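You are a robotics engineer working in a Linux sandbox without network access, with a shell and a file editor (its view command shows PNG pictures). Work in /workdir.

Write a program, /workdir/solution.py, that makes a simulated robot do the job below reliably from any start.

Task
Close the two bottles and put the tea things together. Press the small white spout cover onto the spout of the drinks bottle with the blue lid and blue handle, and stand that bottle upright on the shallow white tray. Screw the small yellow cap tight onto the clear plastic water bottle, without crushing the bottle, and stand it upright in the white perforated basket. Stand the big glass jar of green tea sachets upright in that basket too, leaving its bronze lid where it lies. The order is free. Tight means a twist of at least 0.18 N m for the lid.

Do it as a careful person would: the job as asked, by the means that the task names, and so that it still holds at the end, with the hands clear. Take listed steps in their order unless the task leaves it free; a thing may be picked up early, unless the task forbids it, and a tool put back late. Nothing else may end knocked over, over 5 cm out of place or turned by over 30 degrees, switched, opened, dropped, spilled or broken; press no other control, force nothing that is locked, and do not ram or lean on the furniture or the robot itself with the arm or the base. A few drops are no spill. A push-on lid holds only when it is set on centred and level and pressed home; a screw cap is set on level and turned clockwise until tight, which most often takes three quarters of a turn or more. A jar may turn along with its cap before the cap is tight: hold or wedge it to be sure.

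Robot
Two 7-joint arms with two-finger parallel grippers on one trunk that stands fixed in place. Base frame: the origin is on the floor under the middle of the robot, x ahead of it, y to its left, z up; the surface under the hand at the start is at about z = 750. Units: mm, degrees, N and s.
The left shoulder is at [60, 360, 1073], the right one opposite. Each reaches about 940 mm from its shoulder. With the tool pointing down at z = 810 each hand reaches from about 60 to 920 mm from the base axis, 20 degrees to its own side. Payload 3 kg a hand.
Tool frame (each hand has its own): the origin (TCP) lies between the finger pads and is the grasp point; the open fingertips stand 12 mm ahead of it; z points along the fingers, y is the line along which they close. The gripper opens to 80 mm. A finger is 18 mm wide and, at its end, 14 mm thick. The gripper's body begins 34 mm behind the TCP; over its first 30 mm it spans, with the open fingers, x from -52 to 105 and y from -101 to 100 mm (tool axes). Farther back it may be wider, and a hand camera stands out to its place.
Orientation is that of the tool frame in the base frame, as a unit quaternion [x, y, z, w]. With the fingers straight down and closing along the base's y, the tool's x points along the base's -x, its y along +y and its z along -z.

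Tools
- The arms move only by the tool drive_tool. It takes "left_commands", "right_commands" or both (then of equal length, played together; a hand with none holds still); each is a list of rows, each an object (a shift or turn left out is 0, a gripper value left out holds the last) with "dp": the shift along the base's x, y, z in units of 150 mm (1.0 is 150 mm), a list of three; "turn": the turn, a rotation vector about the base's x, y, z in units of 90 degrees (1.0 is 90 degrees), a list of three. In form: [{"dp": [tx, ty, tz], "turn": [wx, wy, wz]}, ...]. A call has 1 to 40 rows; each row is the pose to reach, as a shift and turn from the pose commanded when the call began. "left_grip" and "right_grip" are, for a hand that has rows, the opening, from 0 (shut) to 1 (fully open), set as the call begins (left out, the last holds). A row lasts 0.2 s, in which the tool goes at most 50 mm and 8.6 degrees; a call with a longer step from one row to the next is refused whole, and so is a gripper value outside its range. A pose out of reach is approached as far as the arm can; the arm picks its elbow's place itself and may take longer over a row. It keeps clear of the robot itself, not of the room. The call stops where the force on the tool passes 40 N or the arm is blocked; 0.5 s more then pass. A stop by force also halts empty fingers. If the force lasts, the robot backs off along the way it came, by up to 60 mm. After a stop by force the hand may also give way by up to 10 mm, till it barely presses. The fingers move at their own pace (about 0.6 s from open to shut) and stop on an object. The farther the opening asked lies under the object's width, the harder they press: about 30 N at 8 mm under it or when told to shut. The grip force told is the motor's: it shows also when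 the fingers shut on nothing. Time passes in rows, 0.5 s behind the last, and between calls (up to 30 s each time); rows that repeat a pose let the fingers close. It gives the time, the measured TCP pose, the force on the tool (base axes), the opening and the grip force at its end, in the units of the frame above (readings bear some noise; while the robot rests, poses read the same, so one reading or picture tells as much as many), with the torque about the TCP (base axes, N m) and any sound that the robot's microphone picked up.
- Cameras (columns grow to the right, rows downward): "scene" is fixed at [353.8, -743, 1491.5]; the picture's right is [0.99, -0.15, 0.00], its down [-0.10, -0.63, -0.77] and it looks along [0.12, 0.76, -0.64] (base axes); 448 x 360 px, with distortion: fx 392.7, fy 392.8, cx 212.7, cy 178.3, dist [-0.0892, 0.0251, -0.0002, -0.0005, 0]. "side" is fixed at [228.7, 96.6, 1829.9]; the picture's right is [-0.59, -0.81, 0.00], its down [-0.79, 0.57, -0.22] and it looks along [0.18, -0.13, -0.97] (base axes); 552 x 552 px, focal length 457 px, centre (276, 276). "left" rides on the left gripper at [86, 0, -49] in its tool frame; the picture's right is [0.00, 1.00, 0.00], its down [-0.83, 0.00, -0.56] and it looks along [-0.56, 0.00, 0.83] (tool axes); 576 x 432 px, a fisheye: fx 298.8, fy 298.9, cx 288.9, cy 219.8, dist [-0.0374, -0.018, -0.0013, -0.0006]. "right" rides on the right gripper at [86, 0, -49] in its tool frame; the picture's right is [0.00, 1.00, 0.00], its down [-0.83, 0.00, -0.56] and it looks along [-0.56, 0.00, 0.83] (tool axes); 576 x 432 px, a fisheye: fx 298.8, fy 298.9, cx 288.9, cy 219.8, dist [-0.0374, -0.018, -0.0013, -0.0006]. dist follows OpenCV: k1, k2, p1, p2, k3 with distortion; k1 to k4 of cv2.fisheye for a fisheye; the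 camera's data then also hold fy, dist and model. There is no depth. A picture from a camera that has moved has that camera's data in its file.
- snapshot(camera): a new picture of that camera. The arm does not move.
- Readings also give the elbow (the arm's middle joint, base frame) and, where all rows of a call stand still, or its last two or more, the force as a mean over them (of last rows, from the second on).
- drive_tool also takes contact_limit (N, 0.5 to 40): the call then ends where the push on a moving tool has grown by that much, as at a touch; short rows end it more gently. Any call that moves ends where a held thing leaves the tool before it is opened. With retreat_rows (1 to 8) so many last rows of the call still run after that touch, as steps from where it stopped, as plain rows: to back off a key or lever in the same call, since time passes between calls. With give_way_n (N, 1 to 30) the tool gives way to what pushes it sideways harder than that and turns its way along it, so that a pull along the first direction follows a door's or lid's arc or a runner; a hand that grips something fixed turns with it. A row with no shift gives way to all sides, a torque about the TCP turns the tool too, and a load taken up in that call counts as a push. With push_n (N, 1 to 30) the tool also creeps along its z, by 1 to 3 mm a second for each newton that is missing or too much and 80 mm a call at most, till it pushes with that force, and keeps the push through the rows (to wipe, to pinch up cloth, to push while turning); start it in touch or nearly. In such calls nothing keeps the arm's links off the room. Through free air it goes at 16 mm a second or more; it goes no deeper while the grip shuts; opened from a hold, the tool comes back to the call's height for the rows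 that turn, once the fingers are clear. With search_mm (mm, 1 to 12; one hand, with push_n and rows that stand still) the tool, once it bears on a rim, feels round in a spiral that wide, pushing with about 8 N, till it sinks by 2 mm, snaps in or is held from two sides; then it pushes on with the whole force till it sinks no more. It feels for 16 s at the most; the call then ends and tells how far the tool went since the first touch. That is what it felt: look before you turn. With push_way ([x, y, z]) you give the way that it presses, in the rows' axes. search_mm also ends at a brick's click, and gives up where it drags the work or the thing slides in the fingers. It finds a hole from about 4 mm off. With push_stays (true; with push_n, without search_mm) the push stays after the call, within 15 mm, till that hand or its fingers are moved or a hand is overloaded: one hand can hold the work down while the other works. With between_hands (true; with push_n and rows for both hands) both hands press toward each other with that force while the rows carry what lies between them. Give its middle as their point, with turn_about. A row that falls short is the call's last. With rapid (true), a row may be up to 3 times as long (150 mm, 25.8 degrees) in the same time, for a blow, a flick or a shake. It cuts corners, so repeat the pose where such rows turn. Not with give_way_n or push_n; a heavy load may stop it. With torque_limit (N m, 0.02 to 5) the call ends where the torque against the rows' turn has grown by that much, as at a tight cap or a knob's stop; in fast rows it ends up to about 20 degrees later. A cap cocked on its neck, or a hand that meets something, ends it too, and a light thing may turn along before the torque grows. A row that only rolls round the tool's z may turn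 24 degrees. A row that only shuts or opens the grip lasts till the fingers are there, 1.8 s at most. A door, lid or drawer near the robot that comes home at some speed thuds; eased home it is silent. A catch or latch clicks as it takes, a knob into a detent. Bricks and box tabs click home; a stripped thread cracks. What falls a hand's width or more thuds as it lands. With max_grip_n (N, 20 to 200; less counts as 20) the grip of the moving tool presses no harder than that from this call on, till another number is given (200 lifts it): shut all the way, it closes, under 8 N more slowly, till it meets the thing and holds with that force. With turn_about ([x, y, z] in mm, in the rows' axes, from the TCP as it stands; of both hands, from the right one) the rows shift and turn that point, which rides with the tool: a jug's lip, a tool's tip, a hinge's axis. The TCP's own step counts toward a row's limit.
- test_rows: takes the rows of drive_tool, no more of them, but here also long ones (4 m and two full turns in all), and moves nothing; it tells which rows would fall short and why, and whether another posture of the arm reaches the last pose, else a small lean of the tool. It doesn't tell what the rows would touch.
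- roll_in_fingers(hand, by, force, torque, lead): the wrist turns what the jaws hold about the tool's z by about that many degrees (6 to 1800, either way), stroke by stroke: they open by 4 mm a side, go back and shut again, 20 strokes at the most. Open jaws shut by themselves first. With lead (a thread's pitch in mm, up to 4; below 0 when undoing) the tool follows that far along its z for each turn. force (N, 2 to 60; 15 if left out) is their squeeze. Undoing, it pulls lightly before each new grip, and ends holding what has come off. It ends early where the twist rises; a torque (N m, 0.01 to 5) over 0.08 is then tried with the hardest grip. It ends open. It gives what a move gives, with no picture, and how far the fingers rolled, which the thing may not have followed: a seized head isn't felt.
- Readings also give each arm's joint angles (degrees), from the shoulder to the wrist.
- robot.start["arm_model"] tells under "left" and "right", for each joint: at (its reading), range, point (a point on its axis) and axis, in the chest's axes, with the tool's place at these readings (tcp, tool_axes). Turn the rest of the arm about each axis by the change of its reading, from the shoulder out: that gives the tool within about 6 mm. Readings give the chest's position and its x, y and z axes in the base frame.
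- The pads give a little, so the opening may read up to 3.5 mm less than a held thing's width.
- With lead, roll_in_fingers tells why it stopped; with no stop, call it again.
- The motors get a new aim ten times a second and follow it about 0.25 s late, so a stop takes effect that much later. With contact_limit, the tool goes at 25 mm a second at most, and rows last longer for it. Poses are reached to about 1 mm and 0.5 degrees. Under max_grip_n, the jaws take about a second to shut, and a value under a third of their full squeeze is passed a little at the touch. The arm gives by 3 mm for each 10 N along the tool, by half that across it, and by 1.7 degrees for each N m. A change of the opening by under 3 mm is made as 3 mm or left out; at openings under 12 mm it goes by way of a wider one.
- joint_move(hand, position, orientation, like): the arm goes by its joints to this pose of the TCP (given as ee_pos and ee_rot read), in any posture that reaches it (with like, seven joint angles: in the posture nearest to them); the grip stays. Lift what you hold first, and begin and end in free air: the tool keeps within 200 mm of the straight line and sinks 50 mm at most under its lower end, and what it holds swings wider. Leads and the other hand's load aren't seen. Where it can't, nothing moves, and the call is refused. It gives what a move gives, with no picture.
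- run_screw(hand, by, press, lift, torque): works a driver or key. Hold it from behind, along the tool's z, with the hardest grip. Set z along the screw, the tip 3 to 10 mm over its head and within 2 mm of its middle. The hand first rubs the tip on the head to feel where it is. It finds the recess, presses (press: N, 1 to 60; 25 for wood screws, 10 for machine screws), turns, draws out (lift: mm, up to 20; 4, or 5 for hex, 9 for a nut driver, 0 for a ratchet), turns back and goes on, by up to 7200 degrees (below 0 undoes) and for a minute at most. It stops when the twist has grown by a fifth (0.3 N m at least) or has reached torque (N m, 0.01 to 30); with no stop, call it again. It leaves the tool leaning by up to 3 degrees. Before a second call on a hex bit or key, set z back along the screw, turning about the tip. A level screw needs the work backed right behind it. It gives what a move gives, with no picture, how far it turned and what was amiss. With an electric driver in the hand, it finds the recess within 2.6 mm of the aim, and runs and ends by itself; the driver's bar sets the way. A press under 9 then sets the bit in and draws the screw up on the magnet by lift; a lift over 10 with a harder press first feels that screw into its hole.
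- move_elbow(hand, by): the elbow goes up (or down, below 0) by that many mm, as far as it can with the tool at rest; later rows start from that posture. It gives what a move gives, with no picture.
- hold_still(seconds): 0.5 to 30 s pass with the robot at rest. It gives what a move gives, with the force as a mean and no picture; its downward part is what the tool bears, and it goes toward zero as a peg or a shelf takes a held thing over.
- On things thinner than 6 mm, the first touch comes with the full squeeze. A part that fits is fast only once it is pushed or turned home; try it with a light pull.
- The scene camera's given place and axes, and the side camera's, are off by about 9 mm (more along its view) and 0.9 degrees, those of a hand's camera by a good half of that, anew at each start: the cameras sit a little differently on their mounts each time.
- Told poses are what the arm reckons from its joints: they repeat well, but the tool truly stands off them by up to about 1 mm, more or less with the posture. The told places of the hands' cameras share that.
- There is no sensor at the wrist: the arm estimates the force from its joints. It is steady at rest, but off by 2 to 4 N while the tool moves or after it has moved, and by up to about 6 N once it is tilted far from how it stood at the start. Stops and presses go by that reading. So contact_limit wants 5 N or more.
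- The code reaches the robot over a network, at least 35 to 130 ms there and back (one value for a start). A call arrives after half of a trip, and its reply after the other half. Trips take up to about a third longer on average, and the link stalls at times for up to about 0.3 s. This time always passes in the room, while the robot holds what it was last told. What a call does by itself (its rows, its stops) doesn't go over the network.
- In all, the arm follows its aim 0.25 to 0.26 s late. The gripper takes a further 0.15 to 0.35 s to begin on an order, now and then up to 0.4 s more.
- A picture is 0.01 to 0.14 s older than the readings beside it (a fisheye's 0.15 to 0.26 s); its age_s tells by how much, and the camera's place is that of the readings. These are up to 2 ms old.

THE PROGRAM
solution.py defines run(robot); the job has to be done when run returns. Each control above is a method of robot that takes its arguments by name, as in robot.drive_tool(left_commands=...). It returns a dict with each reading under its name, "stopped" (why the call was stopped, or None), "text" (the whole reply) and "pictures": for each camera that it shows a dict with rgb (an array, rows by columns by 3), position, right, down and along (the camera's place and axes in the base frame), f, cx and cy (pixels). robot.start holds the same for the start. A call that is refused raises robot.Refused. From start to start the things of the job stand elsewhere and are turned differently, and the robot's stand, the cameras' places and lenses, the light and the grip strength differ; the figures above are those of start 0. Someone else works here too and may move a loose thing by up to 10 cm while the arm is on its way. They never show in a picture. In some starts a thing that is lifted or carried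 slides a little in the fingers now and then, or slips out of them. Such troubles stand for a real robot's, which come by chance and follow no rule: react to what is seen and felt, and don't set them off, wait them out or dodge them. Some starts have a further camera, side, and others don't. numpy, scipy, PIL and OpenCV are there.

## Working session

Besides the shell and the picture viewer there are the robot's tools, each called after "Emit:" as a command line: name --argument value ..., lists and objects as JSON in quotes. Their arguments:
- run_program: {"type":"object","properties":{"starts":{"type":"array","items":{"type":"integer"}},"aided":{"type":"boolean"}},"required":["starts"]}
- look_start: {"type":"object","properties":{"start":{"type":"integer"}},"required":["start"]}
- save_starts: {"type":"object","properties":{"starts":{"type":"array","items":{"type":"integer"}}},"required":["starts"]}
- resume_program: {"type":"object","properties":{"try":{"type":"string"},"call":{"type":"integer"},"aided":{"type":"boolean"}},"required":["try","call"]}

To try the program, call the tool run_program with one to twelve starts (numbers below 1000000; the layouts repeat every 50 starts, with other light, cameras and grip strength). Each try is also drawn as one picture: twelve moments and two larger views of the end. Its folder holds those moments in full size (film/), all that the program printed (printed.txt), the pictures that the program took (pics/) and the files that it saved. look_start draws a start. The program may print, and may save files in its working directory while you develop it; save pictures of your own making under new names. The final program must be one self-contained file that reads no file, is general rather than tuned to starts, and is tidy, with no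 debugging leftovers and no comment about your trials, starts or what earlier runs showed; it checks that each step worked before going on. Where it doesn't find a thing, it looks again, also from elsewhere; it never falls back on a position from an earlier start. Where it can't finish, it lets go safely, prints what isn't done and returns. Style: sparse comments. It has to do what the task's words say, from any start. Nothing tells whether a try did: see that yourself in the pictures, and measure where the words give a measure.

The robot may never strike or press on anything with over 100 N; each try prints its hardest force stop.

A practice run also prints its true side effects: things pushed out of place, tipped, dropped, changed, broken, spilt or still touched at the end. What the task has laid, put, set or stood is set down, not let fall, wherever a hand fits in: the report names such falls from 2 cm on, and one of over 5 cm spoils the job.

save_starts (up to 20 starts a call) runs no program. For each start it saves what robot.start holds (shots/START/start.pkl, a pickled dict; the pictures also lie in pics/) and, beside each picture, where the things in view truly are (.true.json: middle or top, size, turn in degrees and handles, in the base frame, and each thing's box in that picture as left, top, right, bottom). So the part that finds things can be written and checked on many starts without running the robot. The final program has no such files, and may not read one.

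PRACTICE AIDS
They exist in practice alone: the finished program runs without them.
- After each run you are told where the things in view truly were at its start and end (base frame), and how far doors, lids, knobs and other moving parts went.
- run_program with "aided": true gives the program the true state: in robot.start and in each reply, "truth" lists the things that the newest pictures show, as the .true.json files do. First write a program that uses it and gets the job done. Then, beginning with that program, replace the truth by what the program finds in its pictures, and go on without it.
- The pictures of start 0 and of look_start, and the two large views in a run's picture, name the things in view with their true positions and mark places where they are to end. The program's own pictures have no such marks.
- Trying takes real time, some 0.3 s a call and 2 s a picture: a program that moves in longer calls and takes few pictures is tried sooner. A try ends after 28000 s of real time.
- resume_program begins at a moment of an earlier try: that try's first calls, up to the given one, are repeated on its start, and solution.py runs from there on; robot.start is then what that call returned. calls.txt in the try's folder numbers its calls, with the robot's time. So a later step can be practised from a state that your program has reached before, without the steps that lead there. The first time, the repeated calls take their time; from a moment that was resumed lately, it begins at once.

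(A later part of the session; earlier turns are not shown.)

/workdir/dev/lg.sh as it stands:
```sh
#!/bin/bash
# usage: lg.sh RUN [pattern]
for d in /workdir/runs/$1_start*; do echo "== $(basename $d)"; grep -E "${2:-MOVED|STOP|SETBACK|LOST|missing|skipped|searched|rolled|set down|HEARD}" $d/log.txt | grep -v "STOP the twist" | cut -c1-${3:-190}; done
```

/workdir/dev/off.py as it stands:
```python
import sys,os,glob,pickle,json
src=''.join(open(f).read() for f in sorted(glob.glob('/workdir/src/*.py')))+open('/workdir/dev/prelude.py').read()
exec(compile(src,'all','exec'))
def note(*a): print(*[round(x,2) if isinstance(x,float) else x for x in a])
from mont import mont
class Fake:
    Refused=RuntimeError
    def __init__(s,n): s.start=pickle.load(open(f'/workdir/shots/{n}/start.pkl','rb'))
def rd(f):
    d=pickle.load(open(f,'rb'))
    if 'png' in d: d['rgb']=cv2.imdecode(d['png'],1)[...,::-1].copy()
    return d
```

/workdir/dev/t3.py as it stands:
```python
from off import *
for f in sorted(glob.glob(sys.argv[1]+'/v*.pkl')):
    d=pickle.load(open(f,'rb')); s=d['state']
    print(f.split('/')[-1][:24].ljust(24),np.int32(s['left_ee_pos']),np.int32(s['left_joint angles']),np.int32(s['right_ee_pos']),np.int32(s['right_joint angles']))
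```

Emit:
run_program --starts '[1,2,3,4,5,6,7,8]' --aided true

```text
start 1: the program ran to its end; ended at 398 s after 157 calls; force stops 0; side effects: spare water/cap on the floor; picture: runs/016_start1/film.png
truly, at the start (base frame, mm): blue bottle lid middle [601.0, -55.0, 920.0], turned -76.0 degrees; water bottle middle [889.0, 114.0, 856.0], turned 24.0 degrees; blue drinks bottle middle [605.0, -74.0, 831.0], turned -76.0 degrees; shallow white tray middle [470.0, 287.0, 761.0], turned 2.0 degrees; white basket top [387.0, -120.0, 753.0], turned 84.0 degrees; big glass jar middle [755.0, -38.0, 850.0], turned -90.0 degrees; tall carton inner long flap middle [826.0, 391.0, 1288.0], turned to 168.3 degrees (shut 0.0, open 175.0); biscuit tub lid middle [867.0, 389.0, 1025.0], turned -90.0 degrees; tall carton near short flap middle [734.0, 569.0, 1276.0], turned to -0.0 degrees (shut 0.0, open 175.0); white plastic basket middle [387.0, -120.0, 790.0], turned 84.0 degrees; biscuit tub middle [867.0, 389.0, 966.0], turned -90.0 degrees; tea sachet middle [723.0, -43.0, 822.0], turned -79.0 degrees; tea sachet middle [712.0, -27.0, 819.0], turned 79.0 degrees; tea sachet middle [751.0, -44.0, 821.0], turned 79.0 degrees; tall open carton middle [848.0, 553.0, 1091.0], turned -98.0 degrees; tea sachet middle [766.0, -67.0, 818.0], turned 31.0 degrees
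truly, at the end (base frame, mm): blue bottle lid middle [471.0, 285.0, 924.0], turned -76.0 degrees; water bottle middle [424.0, 96.0, 856.0], turned 55.0 degrees; blue drinks bottle middle [475.0, 266.0, 835.0], turned -76.0 degrees; shallow white tray middle [470.0, 287.0, 761.0], turned 3.0 degrees; white basket top [387.0, -120.0, 753.0], turned 84.0 degrees; big glass jar middle [392.0, -75.0, 853.0], turned -94.0 degrees; white spout cover middle [465.0, 282.0, 939.0], turned 90.0 degrees
truly, parts that move: tall carton inner long flap turns from 0 (shut) to 175 (open) degrees: 168.3 at the start, 168.3 to 168.3 on the way, 168.3 at the end; tall carton near short flap turns from 0 (shut) to 175 (open) degrees: -0 at the start, -0 to -0 on the way, -0 at the end; controller thumb stick turns from 0 (shut) to 22 (open) degrees: 0 at the start, 0 to 0 on the way, 0 at the end; controller grip button slides from 0 (shut) to 3 (open) mm: -0 at the start, -0 to -0 on the way, -0 at the end; controller menu button slides from 0 (shut) to 1 (open) mm: -0 at the start, -0 to -0 on the way, -0 at the end; controller power button slides from 0 (shut) to 1 (open) mm: -0 at the start, -0 to -0 on the way, -0 at the end
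SETBACK screw the cap tight no clear way for the left hand
SETBACK screw the cap tight 'cap'
SETBACK screw the cap tight 'cap'
SETBACK screw the cap tight 'cap'
not done: screw the cap tight
not done: stand the water bottle in the basket

start 2: the program ran to its end; ended at 311 s after 144 calls; force stops 0; side effects: none; picture: runs/016_start2/film.png
truly, at the start (base frame, mm): blue bottle lid middle [659.0, -200.0, 920.0], turned -73.0 degrees; water bottle middle [840.0, -15.0, 856.0], turned 6.0 degrees; blue drinks bottle middle [664.0, -219.0, 831.0], turned -73.0 degrees; shallow white tray middle [319.0, 288.0, 761.0], turned -55.0 degrees; white basket top [388.0, -141.0, 753.0], turned 172.0 degrees; big glass jar middle [705.0, -39.0, 850.0], turned -90.0 degrees; tall carton inner long flap middle [776.0, 391.0, 1288.0], turned to 168.3 degrees (shut 0.0, open 175.0); biscuit tub lid middle [817.0, 389.0, 1025.0], turned -90.0 degrees; green bag of rice crackers middle [745.0, -520.0, 1145.0], turned -88.0 degrees; controller thumb stick middle [638.0, -380.0, 802.0], turned to 0.0 degrees (shut 0.0, open 22.0); controller grip button middle [579.0, -368.0, 770.0], slid to -0.0 (shut 0.0, open 3.0); biscuit tub middle [817.0, 389.0, 966.0], turned -90.0 degrees; white plastic basket middle [388.0, -141.0, 790.0], turned 172.0 degrees; game controller middle [589.0, -374.0, 773.0], turned -88.0 degrees; lid middle [580.0, 150.0, 756.0], turned -90.0 degrees; tea sachet middle [698.0, -6.0, 818.0], turned -154.0 degrees
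truly, at the end (base frame, mm): blue bottle lid middle [319.0, 288.0, 924.0], turned -74.0 degrees; water bottle middle [319.0, -131.0, 859.0], turned 6.0 degrees; blue drinks bottle middle [323.0, 268.0, 835.0], turned -74.0 degrees; shallow white tray middle [319.0, 288.0, 761.0], turned -55.0 degrees; white basket top [388.0, -141.0, 753.0], turned 172.0 degrees; big glass jar middle [433.0, -147.0, 853.0], turned -90.0 degrees; white spout cover middle [313.0, 284.0, 939.0], turned -90.0 degrees
truly, parts that move: tall carton inner long flap turns from 0 (shut) to 175 (open) degrees: 168.3 at the start, 168.3 to 168.3 on the way, 168.3 at the end; controller thumb stick turns from 0 (shut) to 22 (open) degrees: 0 at the start, 0 to 0 on the way, 0 at the end; controller grip button slides from 0 (shut) to 3 (open) mm: -0 at the start, -0 to -0 on the way, -0 at the end; controller menu button slides from 0 (shut) to 1 (open) mm: -0 at the start, -0 to -0 on the way, -0 at the end; controller power button slides from 0 (shut) to 1 (open) mm: -0 at the start, -0 to -0 on the way, -0 at the end

start 3: the program ran to its end; ended at 337 s after 147 calls; force stops 0; side effects: none; picture: runs/016_start3/film.png
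truly, at the start (base frame, mm): blue bottle lid middle [727.0, -169.0, 920.0], turned -116.0 degrees; water bottle middle [772.0, 224.0, 856.0], turned 104.0 degrees; blue drinks bottle middle [717.0, -186.0, 831.0], turned -116.0 degrees; shallow white tray middle [400.0, 336.0, 761.0], turned 128.0 degrees; white basket top [488.0, -119.0, 753.0], turned 5.0 degrees; big glass jar middle [755.0, 11.0, 850.0], turned -90.0 degrees; white plastic basket middle [488.0, -119.0, 790.0], turned 5.0 degrees; tea sachet middle [723.0, 7.0, 822.0], turned -79.0 degrees; tea sachet middle [712.0, 23.0, 819.0], turned 79.0 degrees; lid middle [630.0, 200.0, 756.0], turned -90.0 degrees; tea sachet middle [751.0, 6.0, 821.0], turned 79.0 degrees; tea sachet middle [766.0, -17.0, 818.0], turned 31.0 degrees; white spout cover middle [590.0, 90.0, 765.0], turned -90.0 degrees; controller thumb stick middle [688.0, -330.0, 802.0], turned to 0.0 degrees (shut 0.0, open 22.0); tall carton inner long flap middle [826.0, 441.0, 1288.0], turned to 168.3 degrees (shut 0.0, open 175.0); controller grip button middle [629.0, -318.0, 770.0], slid to -0.0 (shut 0.0, open 3.0)
truly, at the end (base frame, mm): blue bottle lid middle [402.0, 338.0, 924.0], turned -116.0 degrees; water bottle middle [419.0, -126.0, 859.0], turned 104.0 degrees; blue drinks bottle middle [393.0, 321.0, 835.0], turned -116.0 degrees; shallow white tray middle [400.0, 336.0, 761.0], turned 128.0 degrees; white basket top [488.0, -119.0, 753.0], turned 5.0 degrees; big glass jar middle [534.0, -114.0, 853.0], turned -90.0 degrees; white spout cover middle [395.0, 339.0, 939.0], turned -105.0 degrees
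truly, parts that move: controller thumb stick turns from 0 (shut) to 22 (open) degrees: 0 at the start, 0 to 0 on the way, 0 at the end; tall carton inner long flap turns from 0 (shut) to 175 (open) degrees: 168.3 at the start, 168.3 to 168.3 on the way, 168.3 at the end; controller grip button slides from 0 (shut) to 3 (open) mm: -0 at the start, -0 to -0 on the way, -0 at the end; controller menu button slides from 0 (shut) to 1 (open) mm: -0 at the start, -0 to -0 on the way, -0 at the end; controller power button slides from 0 (shut) to 1 (open) mm: -0 at the start, -0 to -0 on the way, -0 at the end; tall carton near short flap turns from 0 (shut) to 175 (open) degrees: -0 at the start, -0 to -0 on the way, -0 at the end; phone side key slides from 0 (shut) to 1 (open) mm: -0 at the start, -0 to -0 on the way, -0 at the end

start 4: the program ran to its end; ended at 785 s after 317 calls; force stops 0; side effects: spout cover tipped; spare water tipped; spout cover on the floor; spare water/cap on the floor; spilled 283 ml or g; spare water was dropped, not set down; picture: runs/016_start4/film.png
truly, at the start (base frame, mm): blue bottle lid middle [744.0, -274.0, 920.0], turned -171.0 degrees; water bottle middle [903.0, 141.0, 856.0], turned -146.0 degrees; blue drinks bottle middle [724.0, -276.0, 831.0], turned -171.0 degrees; shallow white tray middle [532.0, 232.0, 761.0], turned -98.0 degrees; white basket top [488.0, -166.0, 753.0], turned -83.0 degrees; big glass jar middle [805.0, -89.0, 850.0], turned -90.0 degrees; biscuit tub lid middle [917.0, 339.0, 1025.0], turned -90.0 degrees; tall carton inner long flap middle [876.0, 341.0, 1288.0], turned to 168.3 degrees (shut 0.0, open 175.0); biscuit tub middle [917.0, 339.0, 966.0], turned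 -90.0 degrees; lid middle [680.0, 100.0, 756.0], turned -90.0 degrees; green bag of rice crackers middle [845.0, -570.0, 1145.0], turned -88.0 degrees; pink phone middle [739.0, 251.0, 755.0], turned -87.0 degrees; tea sachet middle [798.0, -56.0, 818.0], turned -154.0 degrees; white spout cover middle [640.0, -10.0, 765.0], turned -90.0 degrees; pink pen cap middle [1015.0, 278.0, 1012.0], turned -90.0 degrees; tea sachet middle [762.0, -77.0, 819.0], turned 79.0 degrees
truly, at the end (base frame, mm): blue bottle lid middle [533.0, 231.0, 924.0], turned -172.0 degrees; water bottle middle [-1058.0, -1563.0, 32.0], turned -6.0 degrees; blue drinks bottle middle [513.0, 229.0, 835.0], turned -172.0 degrees; shallow white tray middle [532.0, 232.0, 761.0], turned -98.0 degrees; white basket top [488.0, -166.0, 753.0], turned -83.0 degrees; big glass jar middle [482.0, -121.0, 853.0], turned -87.0 degrees
truly, parts that move: tall carton inner long flap turns from 0 (shut) to 175 (open) degrees: 168.3 at the start, 168.3 to 168.3 on the way, 168.3 at the end; controller menu button slides from 0 (shut) to 1 (open) mm: -0 at the start, -0 to -0 on the way, -0 at the end; controller power button slides from 0 (shut) to 1 (open) mm: -0 at the start, -0 to -0 on the way, -0 at the end; controller thumb stick turns from 0 (shut) to 22 (open) degrees: 0 at the start, 0 to 0 on the way, 0 at the end; controller grip button slides from 0 (shut) to 3 (open) mm: -0 at the start, -0 to -0 on the way, -0 at the end; tall carton near short flap turns from 0 (shut) to 175 (open) degrees: -0 at the start, -0 to -0 on the way, -0 at the end
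SETBACK screw the cap tight the right arm was stopped on its way: stopped in row 3 (right hand): the held thing left the tool; the commanded pose is now the measured one
SETBACK screw the cap tight the water isn't where it was
SETBACK stand the drinks bottle on the tray the blue isn't in the tray
SETBACK press the spout cover on the cover didn't snap
SETBACK press the spout cover on 'cover'
SETBACK screw the cap tight the water isn't where it was
SETBACK screw the cap tight the cap doesn't go on
SETBACK press the spout cover on 'cover'
SETBACK press the spout cover on 'cover'
not done: screw the cap tight
not done: stand the water bottle in the basket
not done: press the spout cover on

start 5: the program crashed; ended at 85 s after 36 calls; force stops 0; side effects: none; picture: runs/016_start5/film.png
truly, at the start (base frame, mm): blue bottle lid middle [621.0, -210.0, 920.0], turned 146.0 degrees; water bottle middle [777.0, 292.0, 856.0], turned -155.0 degrees; blue drinks bottle middle [605.0, -198.0, 831.0], turned 146.0 degrees; shallow white tray middle [330.0, 293.0, 761.0], turned -90.0 degrees; white basket top [310.0, -152.0, 753.0], turned -107.0 degrees; big glass jar middle [655.0, 11.0, 850.0], turned -90.0 degrees; green bag of rice crackers middle [695.0, -470.0, 1145.0], turned -88.0 degrees; tall carton inner long flap middle [726.0, 441.0, 1288.0], turned to 168.3 degrees (shut 0.0, open 175.0); tea sachet middle [612.0, 23.0, 819.0], turned 79.0 degrees; lid middle [530.0, 200.0, 756.0], turned -90.0 degrees; tea sachet middle [648.0, 44.0, 818.0], turned -154.0 degrees; white spout cover middle [490.0, 90.0, 765.0], turned -90.0 degrees; tea sachet middle [623.0, 7.0, 822.0], turned -79.0 degrees; biscuit tub lid middle [767.0, 439.0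, 1025.0], turned -90.0 degrees; tea sachet middle [651.0, 6.0, 821.0], turned 79.0 degrees; tea sachet middle [675.0, 15.0, 817.0], turned 34.0 degrees
truly, at the end (base frame, mm): blue bottle lid middle [621.0, -210.0, 920.0], turned 146.0 degrees; water bottle middle [777.0, 292.0, 856.0], turned -155.0 degrees; blue drinks bottle middle [605.0, -198.0, 831.0], turned 146.0 degrees; shallow white tray middle [330.0, 293.0, 761.0], turned -90.0 degrees; white basket top [310.0, -152.0, 753.0], turned -107.0 degrees; big glass jar middle [655.0, 11.0, 850.0], turned -90.0 degrees; big white box middle [592.0, -535.0, 827.0], turned -92.0 degrees; green bag of rice crackers middle [699.0, -471.0, 1145.0], turned -88.0 degrees; big parcel middle [705.0, -546.0, 1015.0], turned -94.0 degrees; tall carton near short flap middle [634.0, 618.0, 1276.0], turned to -0.0 degrees (shut 0.0, open 175.0)
truly, parts that move: tall carton inner long flap turns from 0 (shut) to 175 (open) degrees: 168.3 at the start, 168.3 to 168.3 on the way, 168.3 at the end; controller thumb stick turns from 0 (shut) to 22 (open) degrees: 0 at the start, 0 to 0 on the way, 0 at the end; controller grip button slides from 0 (shut) to 3 (open) mm: -0 at the start, -0 to -0 on the way, -0 at the end; tall carton near short flap turns from 0 (shut) to 175 (open) degrees: -0 at the start, -0 to -0 on the way, -0 at the end; controller menu button slides from 0 (shut) to 1 (open) mm: -0 at the start, -0 to -0 on the way, -0 at the end; controller power button slides from 0 (shut) to 1 (open) mm: -0 at the start, -0 to -0 on the way, -0 at the end
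d_az, az = self.station()
                             ~~~~~~~~~~~~^^
  File "solution.py", line 739, in station
    self.move_thing("water", [Thing("water", spot) for spot in spots])
    ~~~~~~~~~~~~~~~^^^^^^^^^^^^^^^^^^^^^^^^^^^^^^^^^^^^^^^^^^^^^^^^^^^
  File "solution.py", line 675, in move_thing
    self.transfer(name, plan)
    ~~~~~~~~~~~~~^^^^^^^^^^^^
  File "solution.py", line 633, in transfer
    grasp = self.take(hand, name, way)
  File "solution.py", line 603, in take
    rig.travel(hand, self.grasp_pose(self.things[name], way) + UP * HOVER, opening)
    ~~~~~~~~~~^^^^^^^^^^^^^^^^^^^^^^^^^^^^^^^^^^^^^^^^^^^^^^^^^^^^^^^^^^^^^^^^^^^^^
  File "solution.py", line 453, in travel
    self.move(hand, best[1], gap, within=within)
    ~~~~~~~~~^^^^^^^^^^^^^^^^^^^^^^^^^^^^^^^^^^^
  File "solution.py", line 351, in move
    raise Setback(f"the {hand} arm was stopped on its way: {stopped}")
<run_path>.Setback: the left arm was stopped on its way: stopped in row 5 (right hand): the arm was blocked; the commanded pose is now the measured one

During handling of the above exception, another exception occurred:

Traceback (most recent call last):
  File "solution.py", line 872, in run
    Job(robot).run()
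    ~~~~~~~~~~~~~~^^
  File "solution.py", line 863, in run
    self.rig.park(hand)
    ~~~~~~~~~~~~~^^^^^^
  File "solution.py", line 459, in park
    self.travel(hand, pose)
    ~~~~~~~~~~~^^^^^^^^^^^^
  File "solution.py", line 453, in travel
    self.move(hand, best[1], gap, within=within)
    ~~~~~~~~~^^^^^^^^^^^^^^^^^^^^^^^^^^^^^^^^^^^
  File "solution.py", line 349, in move
    stopped = self.drive(hand, np.r_[path, path[-1:]], gap)
  File "solution.py", line 330, in drive
    stopped = self.call("drive_tool", **args, **options)["stopped"]
              ~~~~~~~~~^^^^^^^^^^^^^^^^^^^^^^^^^^^^^^^^^
  File "solution.py", line 312, in call
    self.state = getattr(self.robot, control)(**args)
                 ~~~~~~~~~~~~~~~~~~~~~~~~~~~~^^^^^^^^
  File "solution.py", line 901, in g
    r = f(**kw)
Refused: row 1 steps farther than a row can; nothing moved

start 6: the program ran to its end; ended at 330 s after 146 calls; force stops 0; side effects: none; picture: runs/016_start6/film.png
truly, at the start (base frame, mm): blue bottle lid middle [672.0, -280.0, 920.0], turned 21.0 degrees; water bottle middle [750.0, 45.0, 856.0], turned 161.0 degrees; blue drinks bottle middle [691.0, -274.0, 831.0], turned 21.0 degrees; shallow white tray middle [570.0, 253.0, 761.0], turned -94.0 degrees; white basket top [466.0, -420.0, 753.0], turned -79.0 degrees; big glass jar middle [805.0, -88.0, 850.0], turned -90.0 degrees; white plastic basket middle [466.0, -420.0, 790.0], turned -79.0 degrees; white spout cover middle [640.0, -10.0, 765.0], turned -90.0 degrees; lid middle [680.0, 100.0, 756.0], turned -90.0 degrees; tea sachet middle [762.0, -77.0, 819.0], turned 79.0 degrees; tall carton inner long flap middle [876.0, 341.0, 1288.0], turned to 168.3 degrees (shut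 0.0, open 175.0); tea sachet middle [773.0, -93.0, 822.0], turned -79.0 degrees; tea sachet middle [798.0, -56.0, 818.0], turned -154.0 degrees; tea sachet middle [801.0, -94.0, 821.0], turned 79.0 degrees
truly, at the end (base frame, mm): blue bottle lid middle [574.0, 252.0, 924.0], turned 20.0 degrees; water bottle middle [480.0, -487.0, 859.0], turned 158.0 degrees; blue drinks bottle middle [593.0, 258.0, 835.0], turned 20.0 degrees; shallow white tray middle [570.0, 253.0, 761.0], turned -94.0 degrees; white basket top [466.0, -420.0, 753.0], turned -79.0 degrees; big glass jar middle [456.0, -376.0, 853.0], turned -44.0 degrees; lid middle [480.0, -487.0, 963.0], turned 27.0 degrees; tea sachet middle [419.0, -401.0, 822.0], turned 126.0 degrees; tea sachet middle [426.0, -389.0, 822.0], turned -37.0 degrees; tea sachet middle [429.0, -356.0, 821.0], turned -109.0 degrees; tea sachet middle [455.0, -373.0, 822.0], turned 119.0 degrees; tea sachet middle [485.0, -388.0, 821.0], turned 76.0 degrees; tea sachet middle [467.0, -360.0, 819.0], turned 82.0 degrees; tea sachet middle [479.0, -365.0, 821.0], turned 71.0 degrees
truly, parts that move: tall carton inner long flap turns from 0 (shut) to 175 (open) degrees: 168.3 at the start, 168.3 to 168.3 on the way, 168.3 at the end; tall carton near short flap turns from 0 (shut) to 175 (open) degrees: -0 at the start, -0 to -0 on the way, -0 at the end; controller thumb stick turns from 0 (shut) to 22 (open) degrees: 0 at the start, 0 to 0 on the way, 0 at the end; controller grip button slides from 0 (shut) to 3 (open) mm: -0 at the start, -0 to -0 on the way, -0 at the end; controller menu button slides from 0 (shut) to 1 (open) mm: -0 at the start, -0 to -0 on the way, -0 at the end; controller power button slides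 from 0 (shut) to 1 (open) mm: -0 at the start, -0 to -0 on the way, -0 at the end

start 7: the program ran to its end; ended at 326 s after 144 calls; force stops 0; side effects: none; picture: runs/016_start7/film.png
truly, at the start (base frame, mm): blue bottle lid middle [651.0, -180.0, 920.0], turned 10.0 degrees; water bottle middle [864.0, 82.0, 856.0], turned 99.0 degrees; blue drinks bottle middle [671.0, -178.0, 831.0], turned 10.0 degrees; shallow white tray middle [378.0, 292.0, 761.0], turned 65.0 degrees; white basket top [388.0, -394.0, 753.0], turned -85.0 degrees; big glass jar middle [755.0, -38.0, 850.0], turned -90.0 degrees; tall carton inner long flap middle [826.0, 391.0, 1288.0], turned to 168.3 degrees (shut 0.0, open 175.0); biscuit tub lid middle [867.0, 389.0, 1025.0], turned -90.0 degrees; green bag of rice crackers middle [796.0, -520.0, 1145.0], turned -88.0 degrees; tall carton near short flap middle [734.0, 569.0, 1276.0], turned to -0.0 degrees (shut 0.0, open 175.0); biscuit tub middle [867.0, 389.0, 966.0], turned -90.0 degrees; white plastic basket middle [388.0, -394.0, 790.0], turned -85.0 degrees; pink pen cap middle [965.0, 328.0, 1012.0], turned -90.0 degrees; controller thumb stick middle [688.0, -380.0, 802.0], turned to 0.0 degrees (shut 0.0, open 22.0); red pen cap middle [948.0, 385.0, 999.0], turned -86.0 degrees; controller grip button middle [629.0, -368.0, 770.0], slid to -0.0 (shut 0.0, open 3.0)
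truly, at the end (base frame, mm): blue bottle lid middle [379.0, 292.0, 924.0], turned 9.0 degrees; water bottle middle [394.0, -464.0, 859.0], turned 103.0 degrees; blue drinks bottle middle [399.0, 294.0, 835.0], turned 9.0 degrees; shallow white tray middle [378.0, 292.0, 761.0], turned 65.0 degrees; white basket top [388.0, -394.0, 753.0], turned -85.0 degrees; big glass jar middle [383.0, -349.0, 853.0], turned -86.0 degrees; lid middle [394.0, -464.0, 963.0], turned 18.0 degrees; white spout cover middle [382.0, 285.0, 939.0], turned -90.0 degrees; tea sachet middle [393.0, -377.0, 820.0], turned 25.0 degrees; tea sachet middle [339.0, -342.0, 822.0], turned 83.0 degrees; tea sachet middle [351.0, -338.0, 822.0], turned -85.0 degrees; tea sachet middle [384.0, -346.0, 822.0], turned 73.0 degrees; tea sachet middle [410.0, -357.0, 820.0], turned 23.0 degrees; tea sachet middle [401.0, -346.0, 819.0], turned 35.0 degrees; white plastic basket middle [388.0, -394.0, 790.0], turned -85.0 degrees; tea sachet middle [377.0, -316.0, 821.0], turned -152.0 degrees
truly, parts that move: tall carton inner long flap turns from 0 (shut) to 175 (open) degrees: 168.3 at the start, 168.3 to 168.3 on the way, 168.3 at the end; tall carton near short flap turns from 0 (shut) to 175 (open) degrees: -0 at the start, -0 to -0 on the way, -0 at the end; controller thumb stick turns from 0 (shut) to 22 (open) degrees: 0 at the start, 0 to 0 on the way, 0 at the end; controller grip button slides from 0 (shut) to 3 (open) mm: -0 at the start, -0 to -0 on the way, -0 at the end; controller menu button slides from 0 (shut) to 1 (open) mm: -0 at the start, -0 to -0 on the way, -0 at the end; controller power button slides from 0 (shut) to 1 (open) mm: -0 at the start, -0 to -0 on the way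, -0 at the end

start 8: the program ran to its end; ended at 330 s after 143 calls; force stops 0; side effects: none; picture: runs/016_start8/film.png
truly, at the start (base frame, mm): blue bottle lid middle [758.0, -171.0, 920.0], turned -10.0 degrees; water bottle middle [795.0, 169.0, 856.0], turned -138.0 degrees; blue drinks bottle middle [778.0, -176.0, 831.0], turned -10.0 degrees; shallow white tray middle [462.0, 331.0, 761.0], turned -30.0 degrees; white basket top [544.0, -173.0, 753.0], turned -175.0 degrees; big glass jar middle [805.0, -38.0, 850.0], turned -90.0 degrees; tall carton inner long flap middle [876.0, 391.0, 1288.0], turned to 168.3 degrees (shut 0.0, open 175.0); biscuit tub lid middle [917.0, 389.0, 1025.0], turned -90.0 degrees; green bag of rice crackers middle [846.0, -520.0, 1145.0], turned -88.0 degrees; biscuit tub middle [917.0, 389.0, 966.0], turned -90.0 degrees; tall carton near short flap middle [784.0, 569.0, 1276.0], turned to -0.0 degrees (shut 0.0, open 175.0); white plastic basket middle [544.0, -173.0, 790.0], turned -175.0 degrees; lid middle [680.0, 150.0, 756.0], turned -90.0 degrees; pink phone middle [739.0, 301.0, 755.0], turned -87.0 degrees; controller thumb stick middle [738.0, -380.0, 802.0], turned to 0.0 degrees (shut 0.0, open 22.0); tall open carton middle [898.0, 553.0, 1091.0], turned -98.0 degrees
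truly, at the end (base frame, mm): blue bottle lid middle [465.0, 330.0, 924.0], turned -10.0 degrees; water bottle middle [474.0, -178.0, 859.0], turned -143.0 degrees; blue drinks bottle middle [484.0, 325.0, 835.0], turned -10.0 degrees; shallow white tray middle [462.0, 331.0, 761.0], turned -30.0 degrees; white basket top [544.0, -173.0, 753.0], turned -175.0 degrees; big glass jar middle [590.0, -168.0, 853.0], turned -89.0 degrees; white spout cover middle [466.0, 323.0, 939.0], turned -59.0 degrees
truly, parts that move: tall carton inner long flap turns from 0 (shut) to 175 (open) degrees: 168.3 at the start, 168.3 to 168.3 on the way, 168.3 at the end; tall carton near short flap turns from 0 (shut) to 175 (open) degrees: -0 at the start, -0 to -0 on the way, -0 at the end; controller thumb stick turns from 0 (shut) to 22 (open) degrees: 0 at the start, 0 to 0 on the way, 0 at the end; controller grip button slides from 0 (shut) to 3 (open) mm: -0 at the start, -0 to -0 on the way, -0 at the end; controller menu button slides from 0 (shut) to 1 (open) mm: -0 at the start, -0 to -0 on the way, -0 at the end; controller power button slides from 0 (shut) to 1 (open) mm: -0 at the start, -0 to -0 on the way, -0 at the end
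```

```bash
cd /workdir; dev/lg.sh 016
```

```text
== 016_start1
[30|66] missing [] shift [50.  0.]
[39|93] set down water True [ 0.3 -0.1  0.3  0.2 -0.2] 26.2
[53|120] SETBACK no clear way for the left hand ~~~~~~~~~~^^^^^^^^^^^^^^^^^^^^^^^^^^^^^^^^^^^^^^^^^^^^^^^^^
[61|150] HEARD heard: thud, thud, thud, thud
[67|172] SETBACK 'cap' File "solution.py", line 708, in stations
[88|233] set down jar True [ 0.4 -0.   5.  -0.1 -0. ] 3.5
[102|264] set down blue True [ 0.  -0.1  0.3  0.2  0.1] 10.8
[129|318] HEARD heard: snap
[134|326] SETBACK 'cap' File "solution.py", line 708, in stations
[146|362] SETBACK 'cap' File "solution.py", line 708, in stations
== 016_start2
[30|57] missing [] shift [ 0. -0.]
[40|85] set down water True [-0.1  0.2  1.1 -0.1 -0.2] 26.2
[70|161] rolled 221.0 the twist at the wrist rose to the torque asked for 
[89|206] set down jar True [-0.3  0.3  2.3  0.1  0.1] 3.8
[103|232] set down water True [-0.1  0.5 -0.3  0.1 -0. ] 30.7
[117|262] set down blue True [-0.6  0.3 -0.3  0.  -0.2] 10.8
[139|300] HEARD heard: snap
== 016_start3
[30|66] missing [] shift [50. 50.]
[39|89] set down water True [ 0.  -0.3 -0.5 -0.1 -0. ] 25.6
[67|173] rolled 259.0 the twist at the wrist rose to the torque asked for 
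[88|220] set down jar True [ 0.  -0.   0.8  0.2  0.1] 5.1
[102|249] set down water True [ 0.2 -0.5 -0.3  0.1  0.1] 31.0
[117|283] set down blue True [ 0.4  0.1 -0.3 -0.1  0.1] 10.6
[142|326] HEARD heard: snap
== 016_start4
[32|71] missing [] shift [100. -50.]
[41|97] set down water True [-0.9 -0.5  2.1  0.3  0.1] 25.3
[52|117] MOVED lid [680.0, 100.0, 757.0] -> [719.0, 126.0, 757.0] yaw -90.0 -32.0 tilt 180 L [239.9, 559.6, 1149.4] R [679.9, 100.1, 823.5]
[52|117] STOP stopped in row 3 (right hand): the held thing left the tool; the commanded pose is now the measured one
[52|117] SETBACK the right arm was stopped on its way: stopped in row 3 (right hand): the held thing left the tool; the commanded pose is now the measured one ~~~~~~~~~~~~~^^^^^^^^^^^^^^^^^^
[74|182] set down water True [ 0.4  0.7  0.   0.3 -0.1] 25.9
[78|190] MOVED water bottle [448.0, 45.0, 856.0] -> [424.0, 120.0, 856.0] yaw -149.0 -149.0 tilt 0 L [241.1, 560.0, 1149.8] R [239.9, -560.1, 1149.9]
[81|202] SETBACK the water isn't where it was grasp = self.take(hand, name, way)
[105|266] set down jar True [-0.   0.7  2.9 -0.1  0.2] 3.5
[109|273] MOVED big glass jar [483.0, -123.0, 945.0] -> [482.0, -121.0, 853.0] yaw -87.0 -87.0 tilt 0 L [239.6, 560.0, 1149.8] R [239.8, -560.4, 1150.3]
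[119|295] set down blue True [ 0.4  0.4  0.   0.1 -0.3] 10.6
[123|304] MOVED blue bottle lid [744.0, -273.0, 921.0] -> [533.0, 231.0, 924.0] yaw -171.0 -172.0 tilt 0 L [239.6, 559.7, 1149.9] R [239.8, -559.8, 1149.8]
[124|306] SETBACK the blue isn't in the tray ~~~~~~~~~~~^^^^^^^^^^^^^^^^
[160|378] HEARD heard: thud, thud
[163|381] SETBACK the cover didn't snap ~~~^^
[174|412] SETBACK 'cover' File "solution.py", line 814, in press_cover
[196|472] set down water True [ 0.6 -0.3 -0.2 -0.1 -0.1] 25.9
[200|480] MOVED water bottle [424.0, 120.0, 856.0] -> [647.0, -30.0, 856.0] yaw -149.0 -149.0 tilt 0 L [240.4, 559.6, 1150.5] R [240.2, -559.6, 1150.0]
[203|493] SETBACK the water isn't where it was grasp = self.take(hand, name, way)
[241|581] searched [ 0.3 -0.7  6.2  0.5 -0. ]
[254|609] searched [-1.3 -0.7  6.6  0.4  0.1]
[264|634] searched [-1.  -0.1  6.8  0.5  0. ]
[276|660] searched [ 0.  -0.8  6.3  0.5  0.1]
[278|662] SETBACK the cap doesn't go on ~~~~~~~~~^^^^^^^^^^^^^^^^^^^^^^^^^^^^^^^^^^^^^^^^^^^^^
[280|677] MOVED water bottle [647.0, -31.0, 857.0] -> [389.0, -297.0, 1133.0] yaw -149.0 92.0 tilt 58 L [239.9, 560.2, 1150.0] R [410.7, -296.9, 1149.2]
[282|683] HEARD heard: thud, thud
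[288|701] MOVED water bottle [219.0, -560.0, 1132.0] -> [-1046.0, -1565.0, 32.0] yaw 93.0 -6.0 tilt 90 L [239.6, 559.3, 1149.9] R [559.7, -180.1, 1129.7]
[288|701] HEARD heard: thud, thud, thud
[290|705] MOVED water bottle [-1048.0, -1564.0, 32.0] -> [-1057.0, -1563.0, 32.0] yaw -6.0 -6.0 tilt 90 L [239.7, 559.3, 1149.9] R [559.8, -123.6, 1101.0]
[294|714] SETBACK 'cover' File "solution.py", line 814, in press_cover
[305|749] SETBACK 'cover' File "solution.py", line 814, in press_cover
== 016_start5
[33|74] STOP stopped (right hand): the arm was blocked; the commanded pose is now the measured one
[33|74] missing [] shift [-50.  50.]
[34|83] STOP stopped in row 5 (right hand): the arm was blocked; the commanded pose is now the measured one
[34|83] SETBACK the left arm was stopped on its way: stopped in row 5 (right hand): the arm was blocked; the commanded pose is now the measured one ~~~~~~~~~^^^^^^^^^^^^^^^^^^^^^^^^^^^^^^^^^
== 016_start6
[30|63] missing [] shift [100. -50.]
[39|88] set down water True [ 0.  -0.1  0.2  0.2  0.1] 25.4
[66|166] rolled 232.0 the twist at the wrist rose to the torque asked for 
[88|220] set down jar True [ 0.2 -0.6  1.8 -0.1  0.2] 4.3
[102|250] set down water True [ 0.  -0.5 -0.1  0.   0. ] 30.7
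[117|279] set down blue True [ 0.3  0.5 -0.1 -0.4  0.1] 10.9
[141|322] HEARD heard: snap
== 016_start7
[30|64] missing [] shift [50.  0.]
[39|89] set down water True [-0.4 -0.1  1.  -0.1 -0.1] 25.5
[66|163] rolled 232.0 the twist at the wrist rose to the torque asked for 
[86|213] set down jar True [ 0.1 -0.3  8.8  0.1  0.2] 3.5
[100|244] set down water True [ 0.1 -0.4  0.3 -0.2 -0.1] 30.8
[114|272] set down blue True [ 0.4  0.2 -0.3  0.2  0. ] 10.8
[138|312] HEARD heard: snap
== 016_start8
[30|66] missing [] shift [100.   0.]
[39|90] set down water True [ 0.5  0.  -0.1 -0.  -0. ] 25.5
[66|171] rolled 264.0 the twist at the wrist rose to the torque asked for 
[86|218] set down jar True [-0.2  0.7  0.4  0.1  0. ] 5.1
[100|248] set down water True [ 0.3 -0.4  0.8 -0.1 -0.3] 30.5
[114|280] set down blue True [ 0.3  0.1 -0.8 -0.   0.3] 10.7
[138|322] HEARD heard: snap
```

```bash
cd /workdir; cut -c1-200 runs/016_start4/log.txt | sed -n 1,48p; sed -n 150,163p runs/016_start4/calls.txt | tr '\n' ';'; echo; cut -c1-250 runs/016_start5/log.txt; tail -8 runs/016_start5/calls.txt; sed -n 1,14p runs/016_start1/log.txt | cut -c1-200
```

```text
[32|71] missing [] shift [100. -50.]
[32|71] STEP screw the cap tight
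[32|71] transfer water left [-15.  30.   0.] [-15.  30.   0.] [903. 141.] [448.  45.]
[40|94]     T water [450.0, 45.0, 875.0] yaw -146.0 tilt 0 [768.0, 982.0]
[40|94] over left [448.8  45.2 975.9 -14.8  30.2] F [4.2, 2.0, -4.7] M [-0.16, 0.43, -0.25] gap 25.6 gf 43.9 q [-36 -28  85 149  48  12  -5] 
[41|97] set down water True [-0.9 -0.5  2.1  0.3  0.1] 25.3
[45|105] station [448.  45.] left -80.0 45
[52|117] MOVED lid [680.0, 100.0, 757.0] -> [719.0, 126.0, 757.0] yaw -90.0 -32.0 tilt 180 L [239.9, 559.6, 1149.4] R [679.9, 100.1, 823.5]
[52|117] STOP stopped in row 3 (right hand): the held thing left the tool; the commanded pose is now the measured one
[52|117] SETBACK the right arm was stopped on its way: stopped in row 3 (right hand): the held thing left the tool; the commanded pose is now the measured one ~~~~~~~~~~~~~^^^^^^^^^^^^^^^^^^^^^^^^^^
[65|161] STEP screw the cap tight
[65|161] transfer water right [30.  0.  0.] [30.  0.  0.] [448.  45.] [423. 120.]
[73|180]     T water [448.0, 45.0, 856.0] yaw -149.0 tilt 0 [750.0, 963.0]
[73|180] over right [422.5 119.9 975.9  29.8  -0.1] F [-0.1, -0.2, -4.5] M [0.0, -0.04, 0.04] gap 25.9 gf 43.7 q [-69 -31 115 112  33  59   1] 
[74|182] set down water True [ 0.4  0.7  0.   0.3 -0.1] 25.9
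[78|190] MOVED water bottle [448.0, 45.0, 856.0] -> [424.0, 120.0, 856.0] yaw -149.0 -149.0 tilt 0 L [241.1, 560.0, 1149.8] R [239.9, -560.1, 1149.9]
[78|190] transfer water right [30.  0.  0.] [30.  0.  0.] [448.  45.] [423. 120.]
[81|202] SETBACK the water isn't where it was grasp = self.take(hand, name, way)
[95|244] STEP stand the jar in the basket
[95|244] transfer jar right [60.  0.  1.] [60.  0.  1.] [805. -89.] [ 482.5 -121.3]
[103|261]     T jar [483.0, -123.0, 945.0] yaw -87.0 tilt 0 [845.0, 1046.0]
[103|261] over right [ 449.2 -101.9 1035.2   59.9   -0.3] F [0.3, -0.3, -5.1] M [0.31, 0.17, 0.0] gap 3.5 gf 43.6 q [  0 -13  33 137   9  55 -33] 
[105|266] set down jar True [-0.   0.7  2.9 -0.1  0.2] 3.5
[109|273] MOVED big glass jar [483.0, -123.0, 945.0] -> [482.0, -121.0, 853.0] yaw -87.0 -87.0 tilt 0 L [239.6, 560.0, 1149.8] R [239.8, -560.4, 1150.3]
[109|273] STEP stand the drinks bottle on the tray
[109|273] transfer blue right [30.  0.  0.] [30.  0.  0.] [ 744.7 -272.7] [532. 232.]
[117|291]     T blue [724.0, -276.0, 831.0] yaw -171.0 tilt 0 [750.0, 913.0]
[117|291] over right [528.8 238.7 977.2  30.1   0.3] F [0.8, -0.1, -1.9] M [0.1, -0.02, 0.03] gap 10.6 gf 44.5 q [ 37  48  24  64 -19  71  30] 
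[119|295] set down blue True [ 0.4  0.4  0.   0.1 -0.3] 10.6
[123|304] MOVED blue bottle lid [744.0, -273.0, 921.0] -> [533.0, 231.0, 924.0] yaw -171.0 -172.0 tilt 0 L [239.6, 559.7, 1149.9] R [239.8, -559.8, 1149.8]
[124|306] SETBACK the blue isn't in the tray ~~~~~~~~~~~^^^^^^^^^^^^^^^^
[137|340] STEP press the spout cover on
[137|340] cover left -30.0 2.15
[147|356]     T cover [640.0, -10.0, 765.0] yaw -90.0 tilt 0 [750.0, 781.0]
[150|358]     T cover [640.0, -10.0, 765.0] yaw -90.0 tilt 0 [750.0, 781.0]
[155|368] seat cover -3.4 [ 109.4 -248.4 -236.7]
[156|370] push12  left [ 420.5  487.9 1131.2  -30.    -0.1] F [2.8, 1.0, 2.3] M [-0.19, 0.35, -0.1] gap 22.7 gf 43.3 q [  5 -34 -21 140 -12  72 -39] 
[156|370]     T cover [421.0, 488.0, 1122.0] yaw -1.0 tilt 0 [1107.0, 1138.0]
[157|372] push18  left [ 420.7  487.7 1095.6  -30.    -0.1] F [2.7, 1.6, 1.5] M [-0.13, 0.41, -0.06] gap 22.7 gf 43.5 q [  5 -33 -22 145 -13  67 -39] 
[157|372]     T cover [421.0, 488.0, 1086.0] yaw -1.0 tilt 0 [1071.0, 1102.0]
[158|374] push24  left [ 420.3  488.2 1055.4  -30.    -0.1] F [1.0, 0.4, 1.0] M [-0.07, 0.11, 0.02] gap 22.7 gf 43.7 q [  4 -31 -23 149 -13  60 -39] 
[158|374]     T cover [420.0, 488.0, 1046.0] yaw -1.0 tilt 0 [1030.0, 1062.0]
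[159|376] push30  left [ 420.6  488.  1008.1  -30.    -0.1] F [2.3, 2.1, 0.4] M [-0.21, 0.25, -0.01] gap 22.7 gf 43.9 q [  4 -26 -24 153 -14  52 -39] 
[159|376]     T cover [421.0, 488.0, 999.0] yaw -1.0 tilt 0 [983.0, 1014.0]
[160|378] HEARD heard: thud, thud
[163|381] SETBACK the cover didn't snap ~~~^^
[174|412] STEP press the spout cover on
[174|412] SETBACK 'cover' File "solution.py", line 814, in press_cover
150 358.4 s snapshot;151 361.0 s drive_tool;152 362.0 s drive_tool;153 362.9 s drive_tool;154 363.9 s drive_tool;155 367.6 s drive_tool;156 369.8 s drive_tool;157 372.0 s drive_tool;158 374.1 s drive_tool;159 376.3 s drive_tool;160 378.2 s drive_tool;161 379.4 s drive_tool;162 379.4 s snapshot;163 381.4 s drive_tool;
[33|74] STOP stopped (right hand): the arm was blocked; the commanded pose is now the measured one
[33|74] missing [] shift [-50.  50.]
[33|74] STEP screw the cap tight
[33|74] transfer water left [60.  0.  0.] [60.  0.  0.] [777. 292.] [448. 370.]
[34|83] STOP stopped in row 5 (right hand): the arm was blocked; the commanded pose is now the measured one
[34|83] SETBACK the left arm was stopped on its way: stopped in row 5 (right hand): the arm was blocked; the commanded pose is now the measured one ~~~~~~~~~^^^^^^^^^^^^^^^^^^^^^^^^^^^^^^^^^^^
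28 57.8 s snapshot
29 61.1 s drive_tool
30 61.2 s snapshot
31 70.1 s drive_tool
32 71.1 s drive_tool
33 74.2 s joint_move
34 82.9 s drive_tool
35 84.3 s drive_tool
[30|66] missing [] shift [50.  0.]
[30|66] STEP screw the cap tight
[30|66] transfer water left [-15.  30.   0.] [15. 30.  0.] [889. 114.] [423.  95.]
[38|91]     T water [424.0, 96.0, 876.0] yaw 55.0 tilt 0 [769.0, 982.0]
[38|91] over left [423.1  95.5 976.4  15.3  30.2] F [-0.6, 1.3, -4.7] M [-0.14, 0.06, -0.16] gap 26.2 gf 27.3 q [ 13 -15  27 154 -41  28  90] 
[39|93] set down water True [ 0.3 -0.1  0.3  0.2 -0.2] 26.2
[44|103] station [424.  96.] left -80.0 45
[53|120] SETBACK no clear way for the left hand ~~~~~~~~~~^^^^^^^^^^^^^^^^^^^^^^^^^^^^^^^^^^^^^^^^^^^^^^^^^
[61|150] HEARD heard: thud, thud, thud, thud
[67|172] STEP screw the cap tight
[67|172] SETBACK 'cap' File "solution.py", line 708, in stations
[78|208] STEP stand the jar in the basket
[78|208] transfer jar right [30.  0.  1.] [30.  0.  1.] [755. -38.] [391.7 -75.2]
[86|228]     T jar [392.0, -76.0, 945.0] yaw -94.0 tilt 0 [845.0, 1045.0]
```

View /workdir/runs/016_start5/film.png

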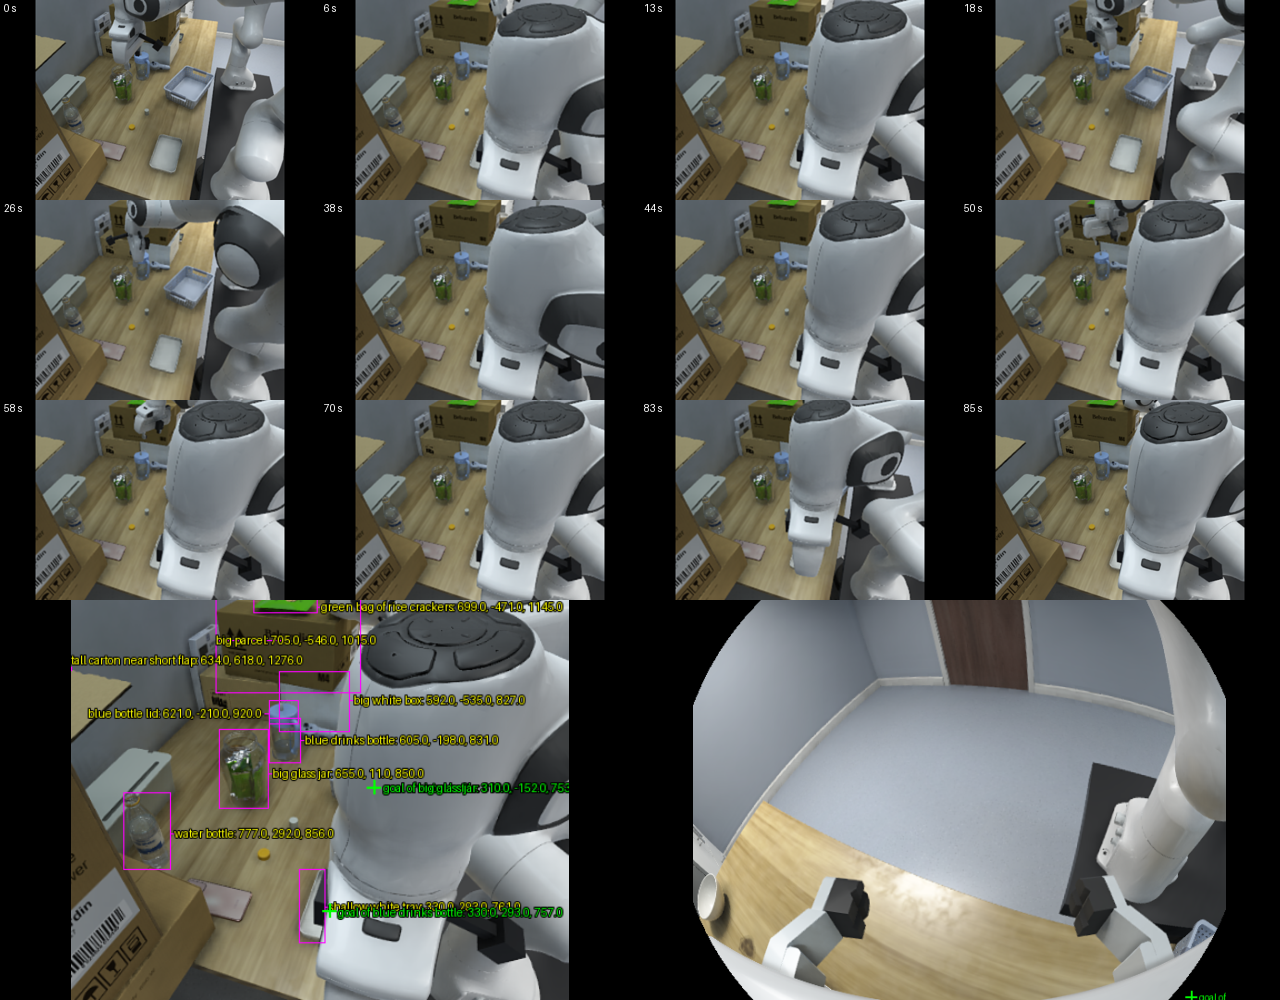

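```bash
cd /workdir/dev; python3 t3.py ../runs/016_start5; python3 t3.py ../runs/016_start1 | sed -n 11,22p; cat ../runs/016_start5/calls.txt | tr '\n' ';' | cut -c1-900
```

```text
v002_left_first.pkl      [ 399  260 1150] [ 10 -24   2 129   5  94  12] [ 563 -180 1176] [ 14  -5   4 109   0  76  19]
v004_right_first.pkl     [ 400  259 1150] [ 10 -23   2 129   5  94  12] [ 399 -259 1149] [ 12 -24   0 129   4  93  12]
v010_left_survey.pkl     [ 525  179 1129] [-40 -19  55 121  16  71   7] [ 240 -560 1150] [-45 -54  -1 151  -1  83 -46]
v012_left_survey.pkl     [ 524   40 1100] [-64 -20  91 111  22  69  69] [ 240 -560 1150] [-45 -54  -1 151  -1  83 -46]
v014_left_survey.pkl     [ 585  161 1100] [-82  -5 101 112   5  66 -43] [ 240 -559 1150] [-45 -54  -1 151  -1  83 -46]
v016_left_survey.pkl     [ 524  119 1099] [ -79   20  115  123  -31   64 -100] [ 240 -559 1150] [-45 -54  -1 151  -1  83 -46]
v018_left_survey.pkl     [ 394  199 1080] [-112   40  142  147  -24   68  -43] [ 240 -560 1150] [-45 -54  -1 151  -1  83 -46]
v022_right_survey.pkl    [ 239  560 1150] [-46 -54  -1 151  -1  83 -46] [ 524 -180 1130] [-41 -20  56 121  18  71   7]
v024_right_survey.pkl    [ 239  559 1150] [-45 -54  -1 151  -1  83 -46] [ 525  -39 1099] [-64 -22  90 111  23  70  68]
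v026_right_survey.pkl    [ 239  559 1150] [-45 -54  -1 151  -1  83 -46] [ 584 -160 1100] [-83  -6 101 112   6  66 -44]
v028_right_survey.pkl    [ 239  559 1150] [-45 -54  -1 151  -1  83 -46] [ 524 -120 1100] [ -79   20  115  123  -31   64 -100]
v030_right_survey.pkl    [ 240  560 1150] [-45 -54  -1 151  -1  82 -46] [ 395 -200 1079] [-110   41  141  147  -26   69  -41]
v026_right_survey.pkl    [ 240  559 1149] [-33 -55 -10 151  -8  83 -38] [ 594 -119 1099] [-51  35  93 109 -47  74 -94]
v028_right_survey.pkl    [ 240  559 1149] [-33 -55 -10 151  -8  83 -38] [ 464 -199 1080] [-90  42 121 135 -36  73 -38]
v032_left_look_water.pkl [ 889  114 1017] [  0  54  28  58 -31  42  14] [ 240 -559 1150] [-45 -54  -1 151  -1  82 -46]
v034_left_look_water.pkl [888 114 991] [  0  56  29  60 -34  40  16] [ 240 -560 1150] [-45 -54  -1 151  -1  82 -46]
v038_left_over_water.pkl [423  95 976] [ 13 -14  26 153 -41  28  90] [ 240 -559 1150] [-45 -54  -1 151  -1  82 -46]
v042_left_look_water.pkl [ 422   95 1017] [ 17 -20  23 152 -31  32  80] [ 240 -559 1150] [-45 -54  -1 151  -1  82 -46]
v046_right_look_cap.pkl  [ 239  560 1150] [-45 -54  -1 151  -1  82 -46] [629 149 823] [ 16  67  43  64 -44  64  29]
v048_right_look_cap.pkl  [ 239  560 1150] [-45 -54  -1 151  -1  82 -46] [630 150 798] [ 17  69  42  61 -45  63  29]
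v053_right_look_water.pk [ 240  560 1150] [-45 -54  -1 151  -1  82 -46] [ 423   95 1079] [-18  20  77 109 -21  67  21]
v056_left_again.pkl      [ 560  180 1129] [-42 -10  58 115   9  69  13] [ 240 -560 1150] [-143   91  140  145  -45  117   12]
v059_left_again.pkl      [ 560  119 1099] [ -31   -5   58  119   -4   58 -121] [ 240 -560 1150] [-143   91  140  145  -45  117   12]
v062_right_again.pkl     [ 239  560 1150] [-42 -54  -4 151  -3  82 -44] [ 560 -179 1130] [-76  23 106 114 -23  74  37]
1 1.6 s drive_tool;2 1.7 s snapshot;3 3.5 s drive_tool;4 3.6 s snapshot;5 6.3 s drive_tool;6 8.1 s joint_move;7 10.9 s drive_tool;8 12.8 s joint_move;9 16.1 s drive_tool;10 16.2 s snapshot;11 18.4 s drive_tool;12 18.5 s snapshot;13 22.3 s drive_tool;14 22.4 s snapshot;15 25.9 s drive_tool;16 26.0 s snapshot;17 30.4 s drive_tool;18 30.5 s snapshot;19 38.4 s drive_tool;20 44.2 s joint_move;21 47.9 s drive_tool;22 48.0 s snapshot;23 50.2 s drive_tool;24 50.3 s snapshot;25 54.1 s drive_tool;26 54.2 s snapshot;27 57.7 s drive_tool;28 57.8 s snapshot;29 61.1 s drive_tool;30 61.2 s snapshot;31 70.1 s drive_tool;32 71.1 s drive_tool;33 74.2 s joint_move;34 82.9 s drive_tool;35 84.3 s drive_tool;
```

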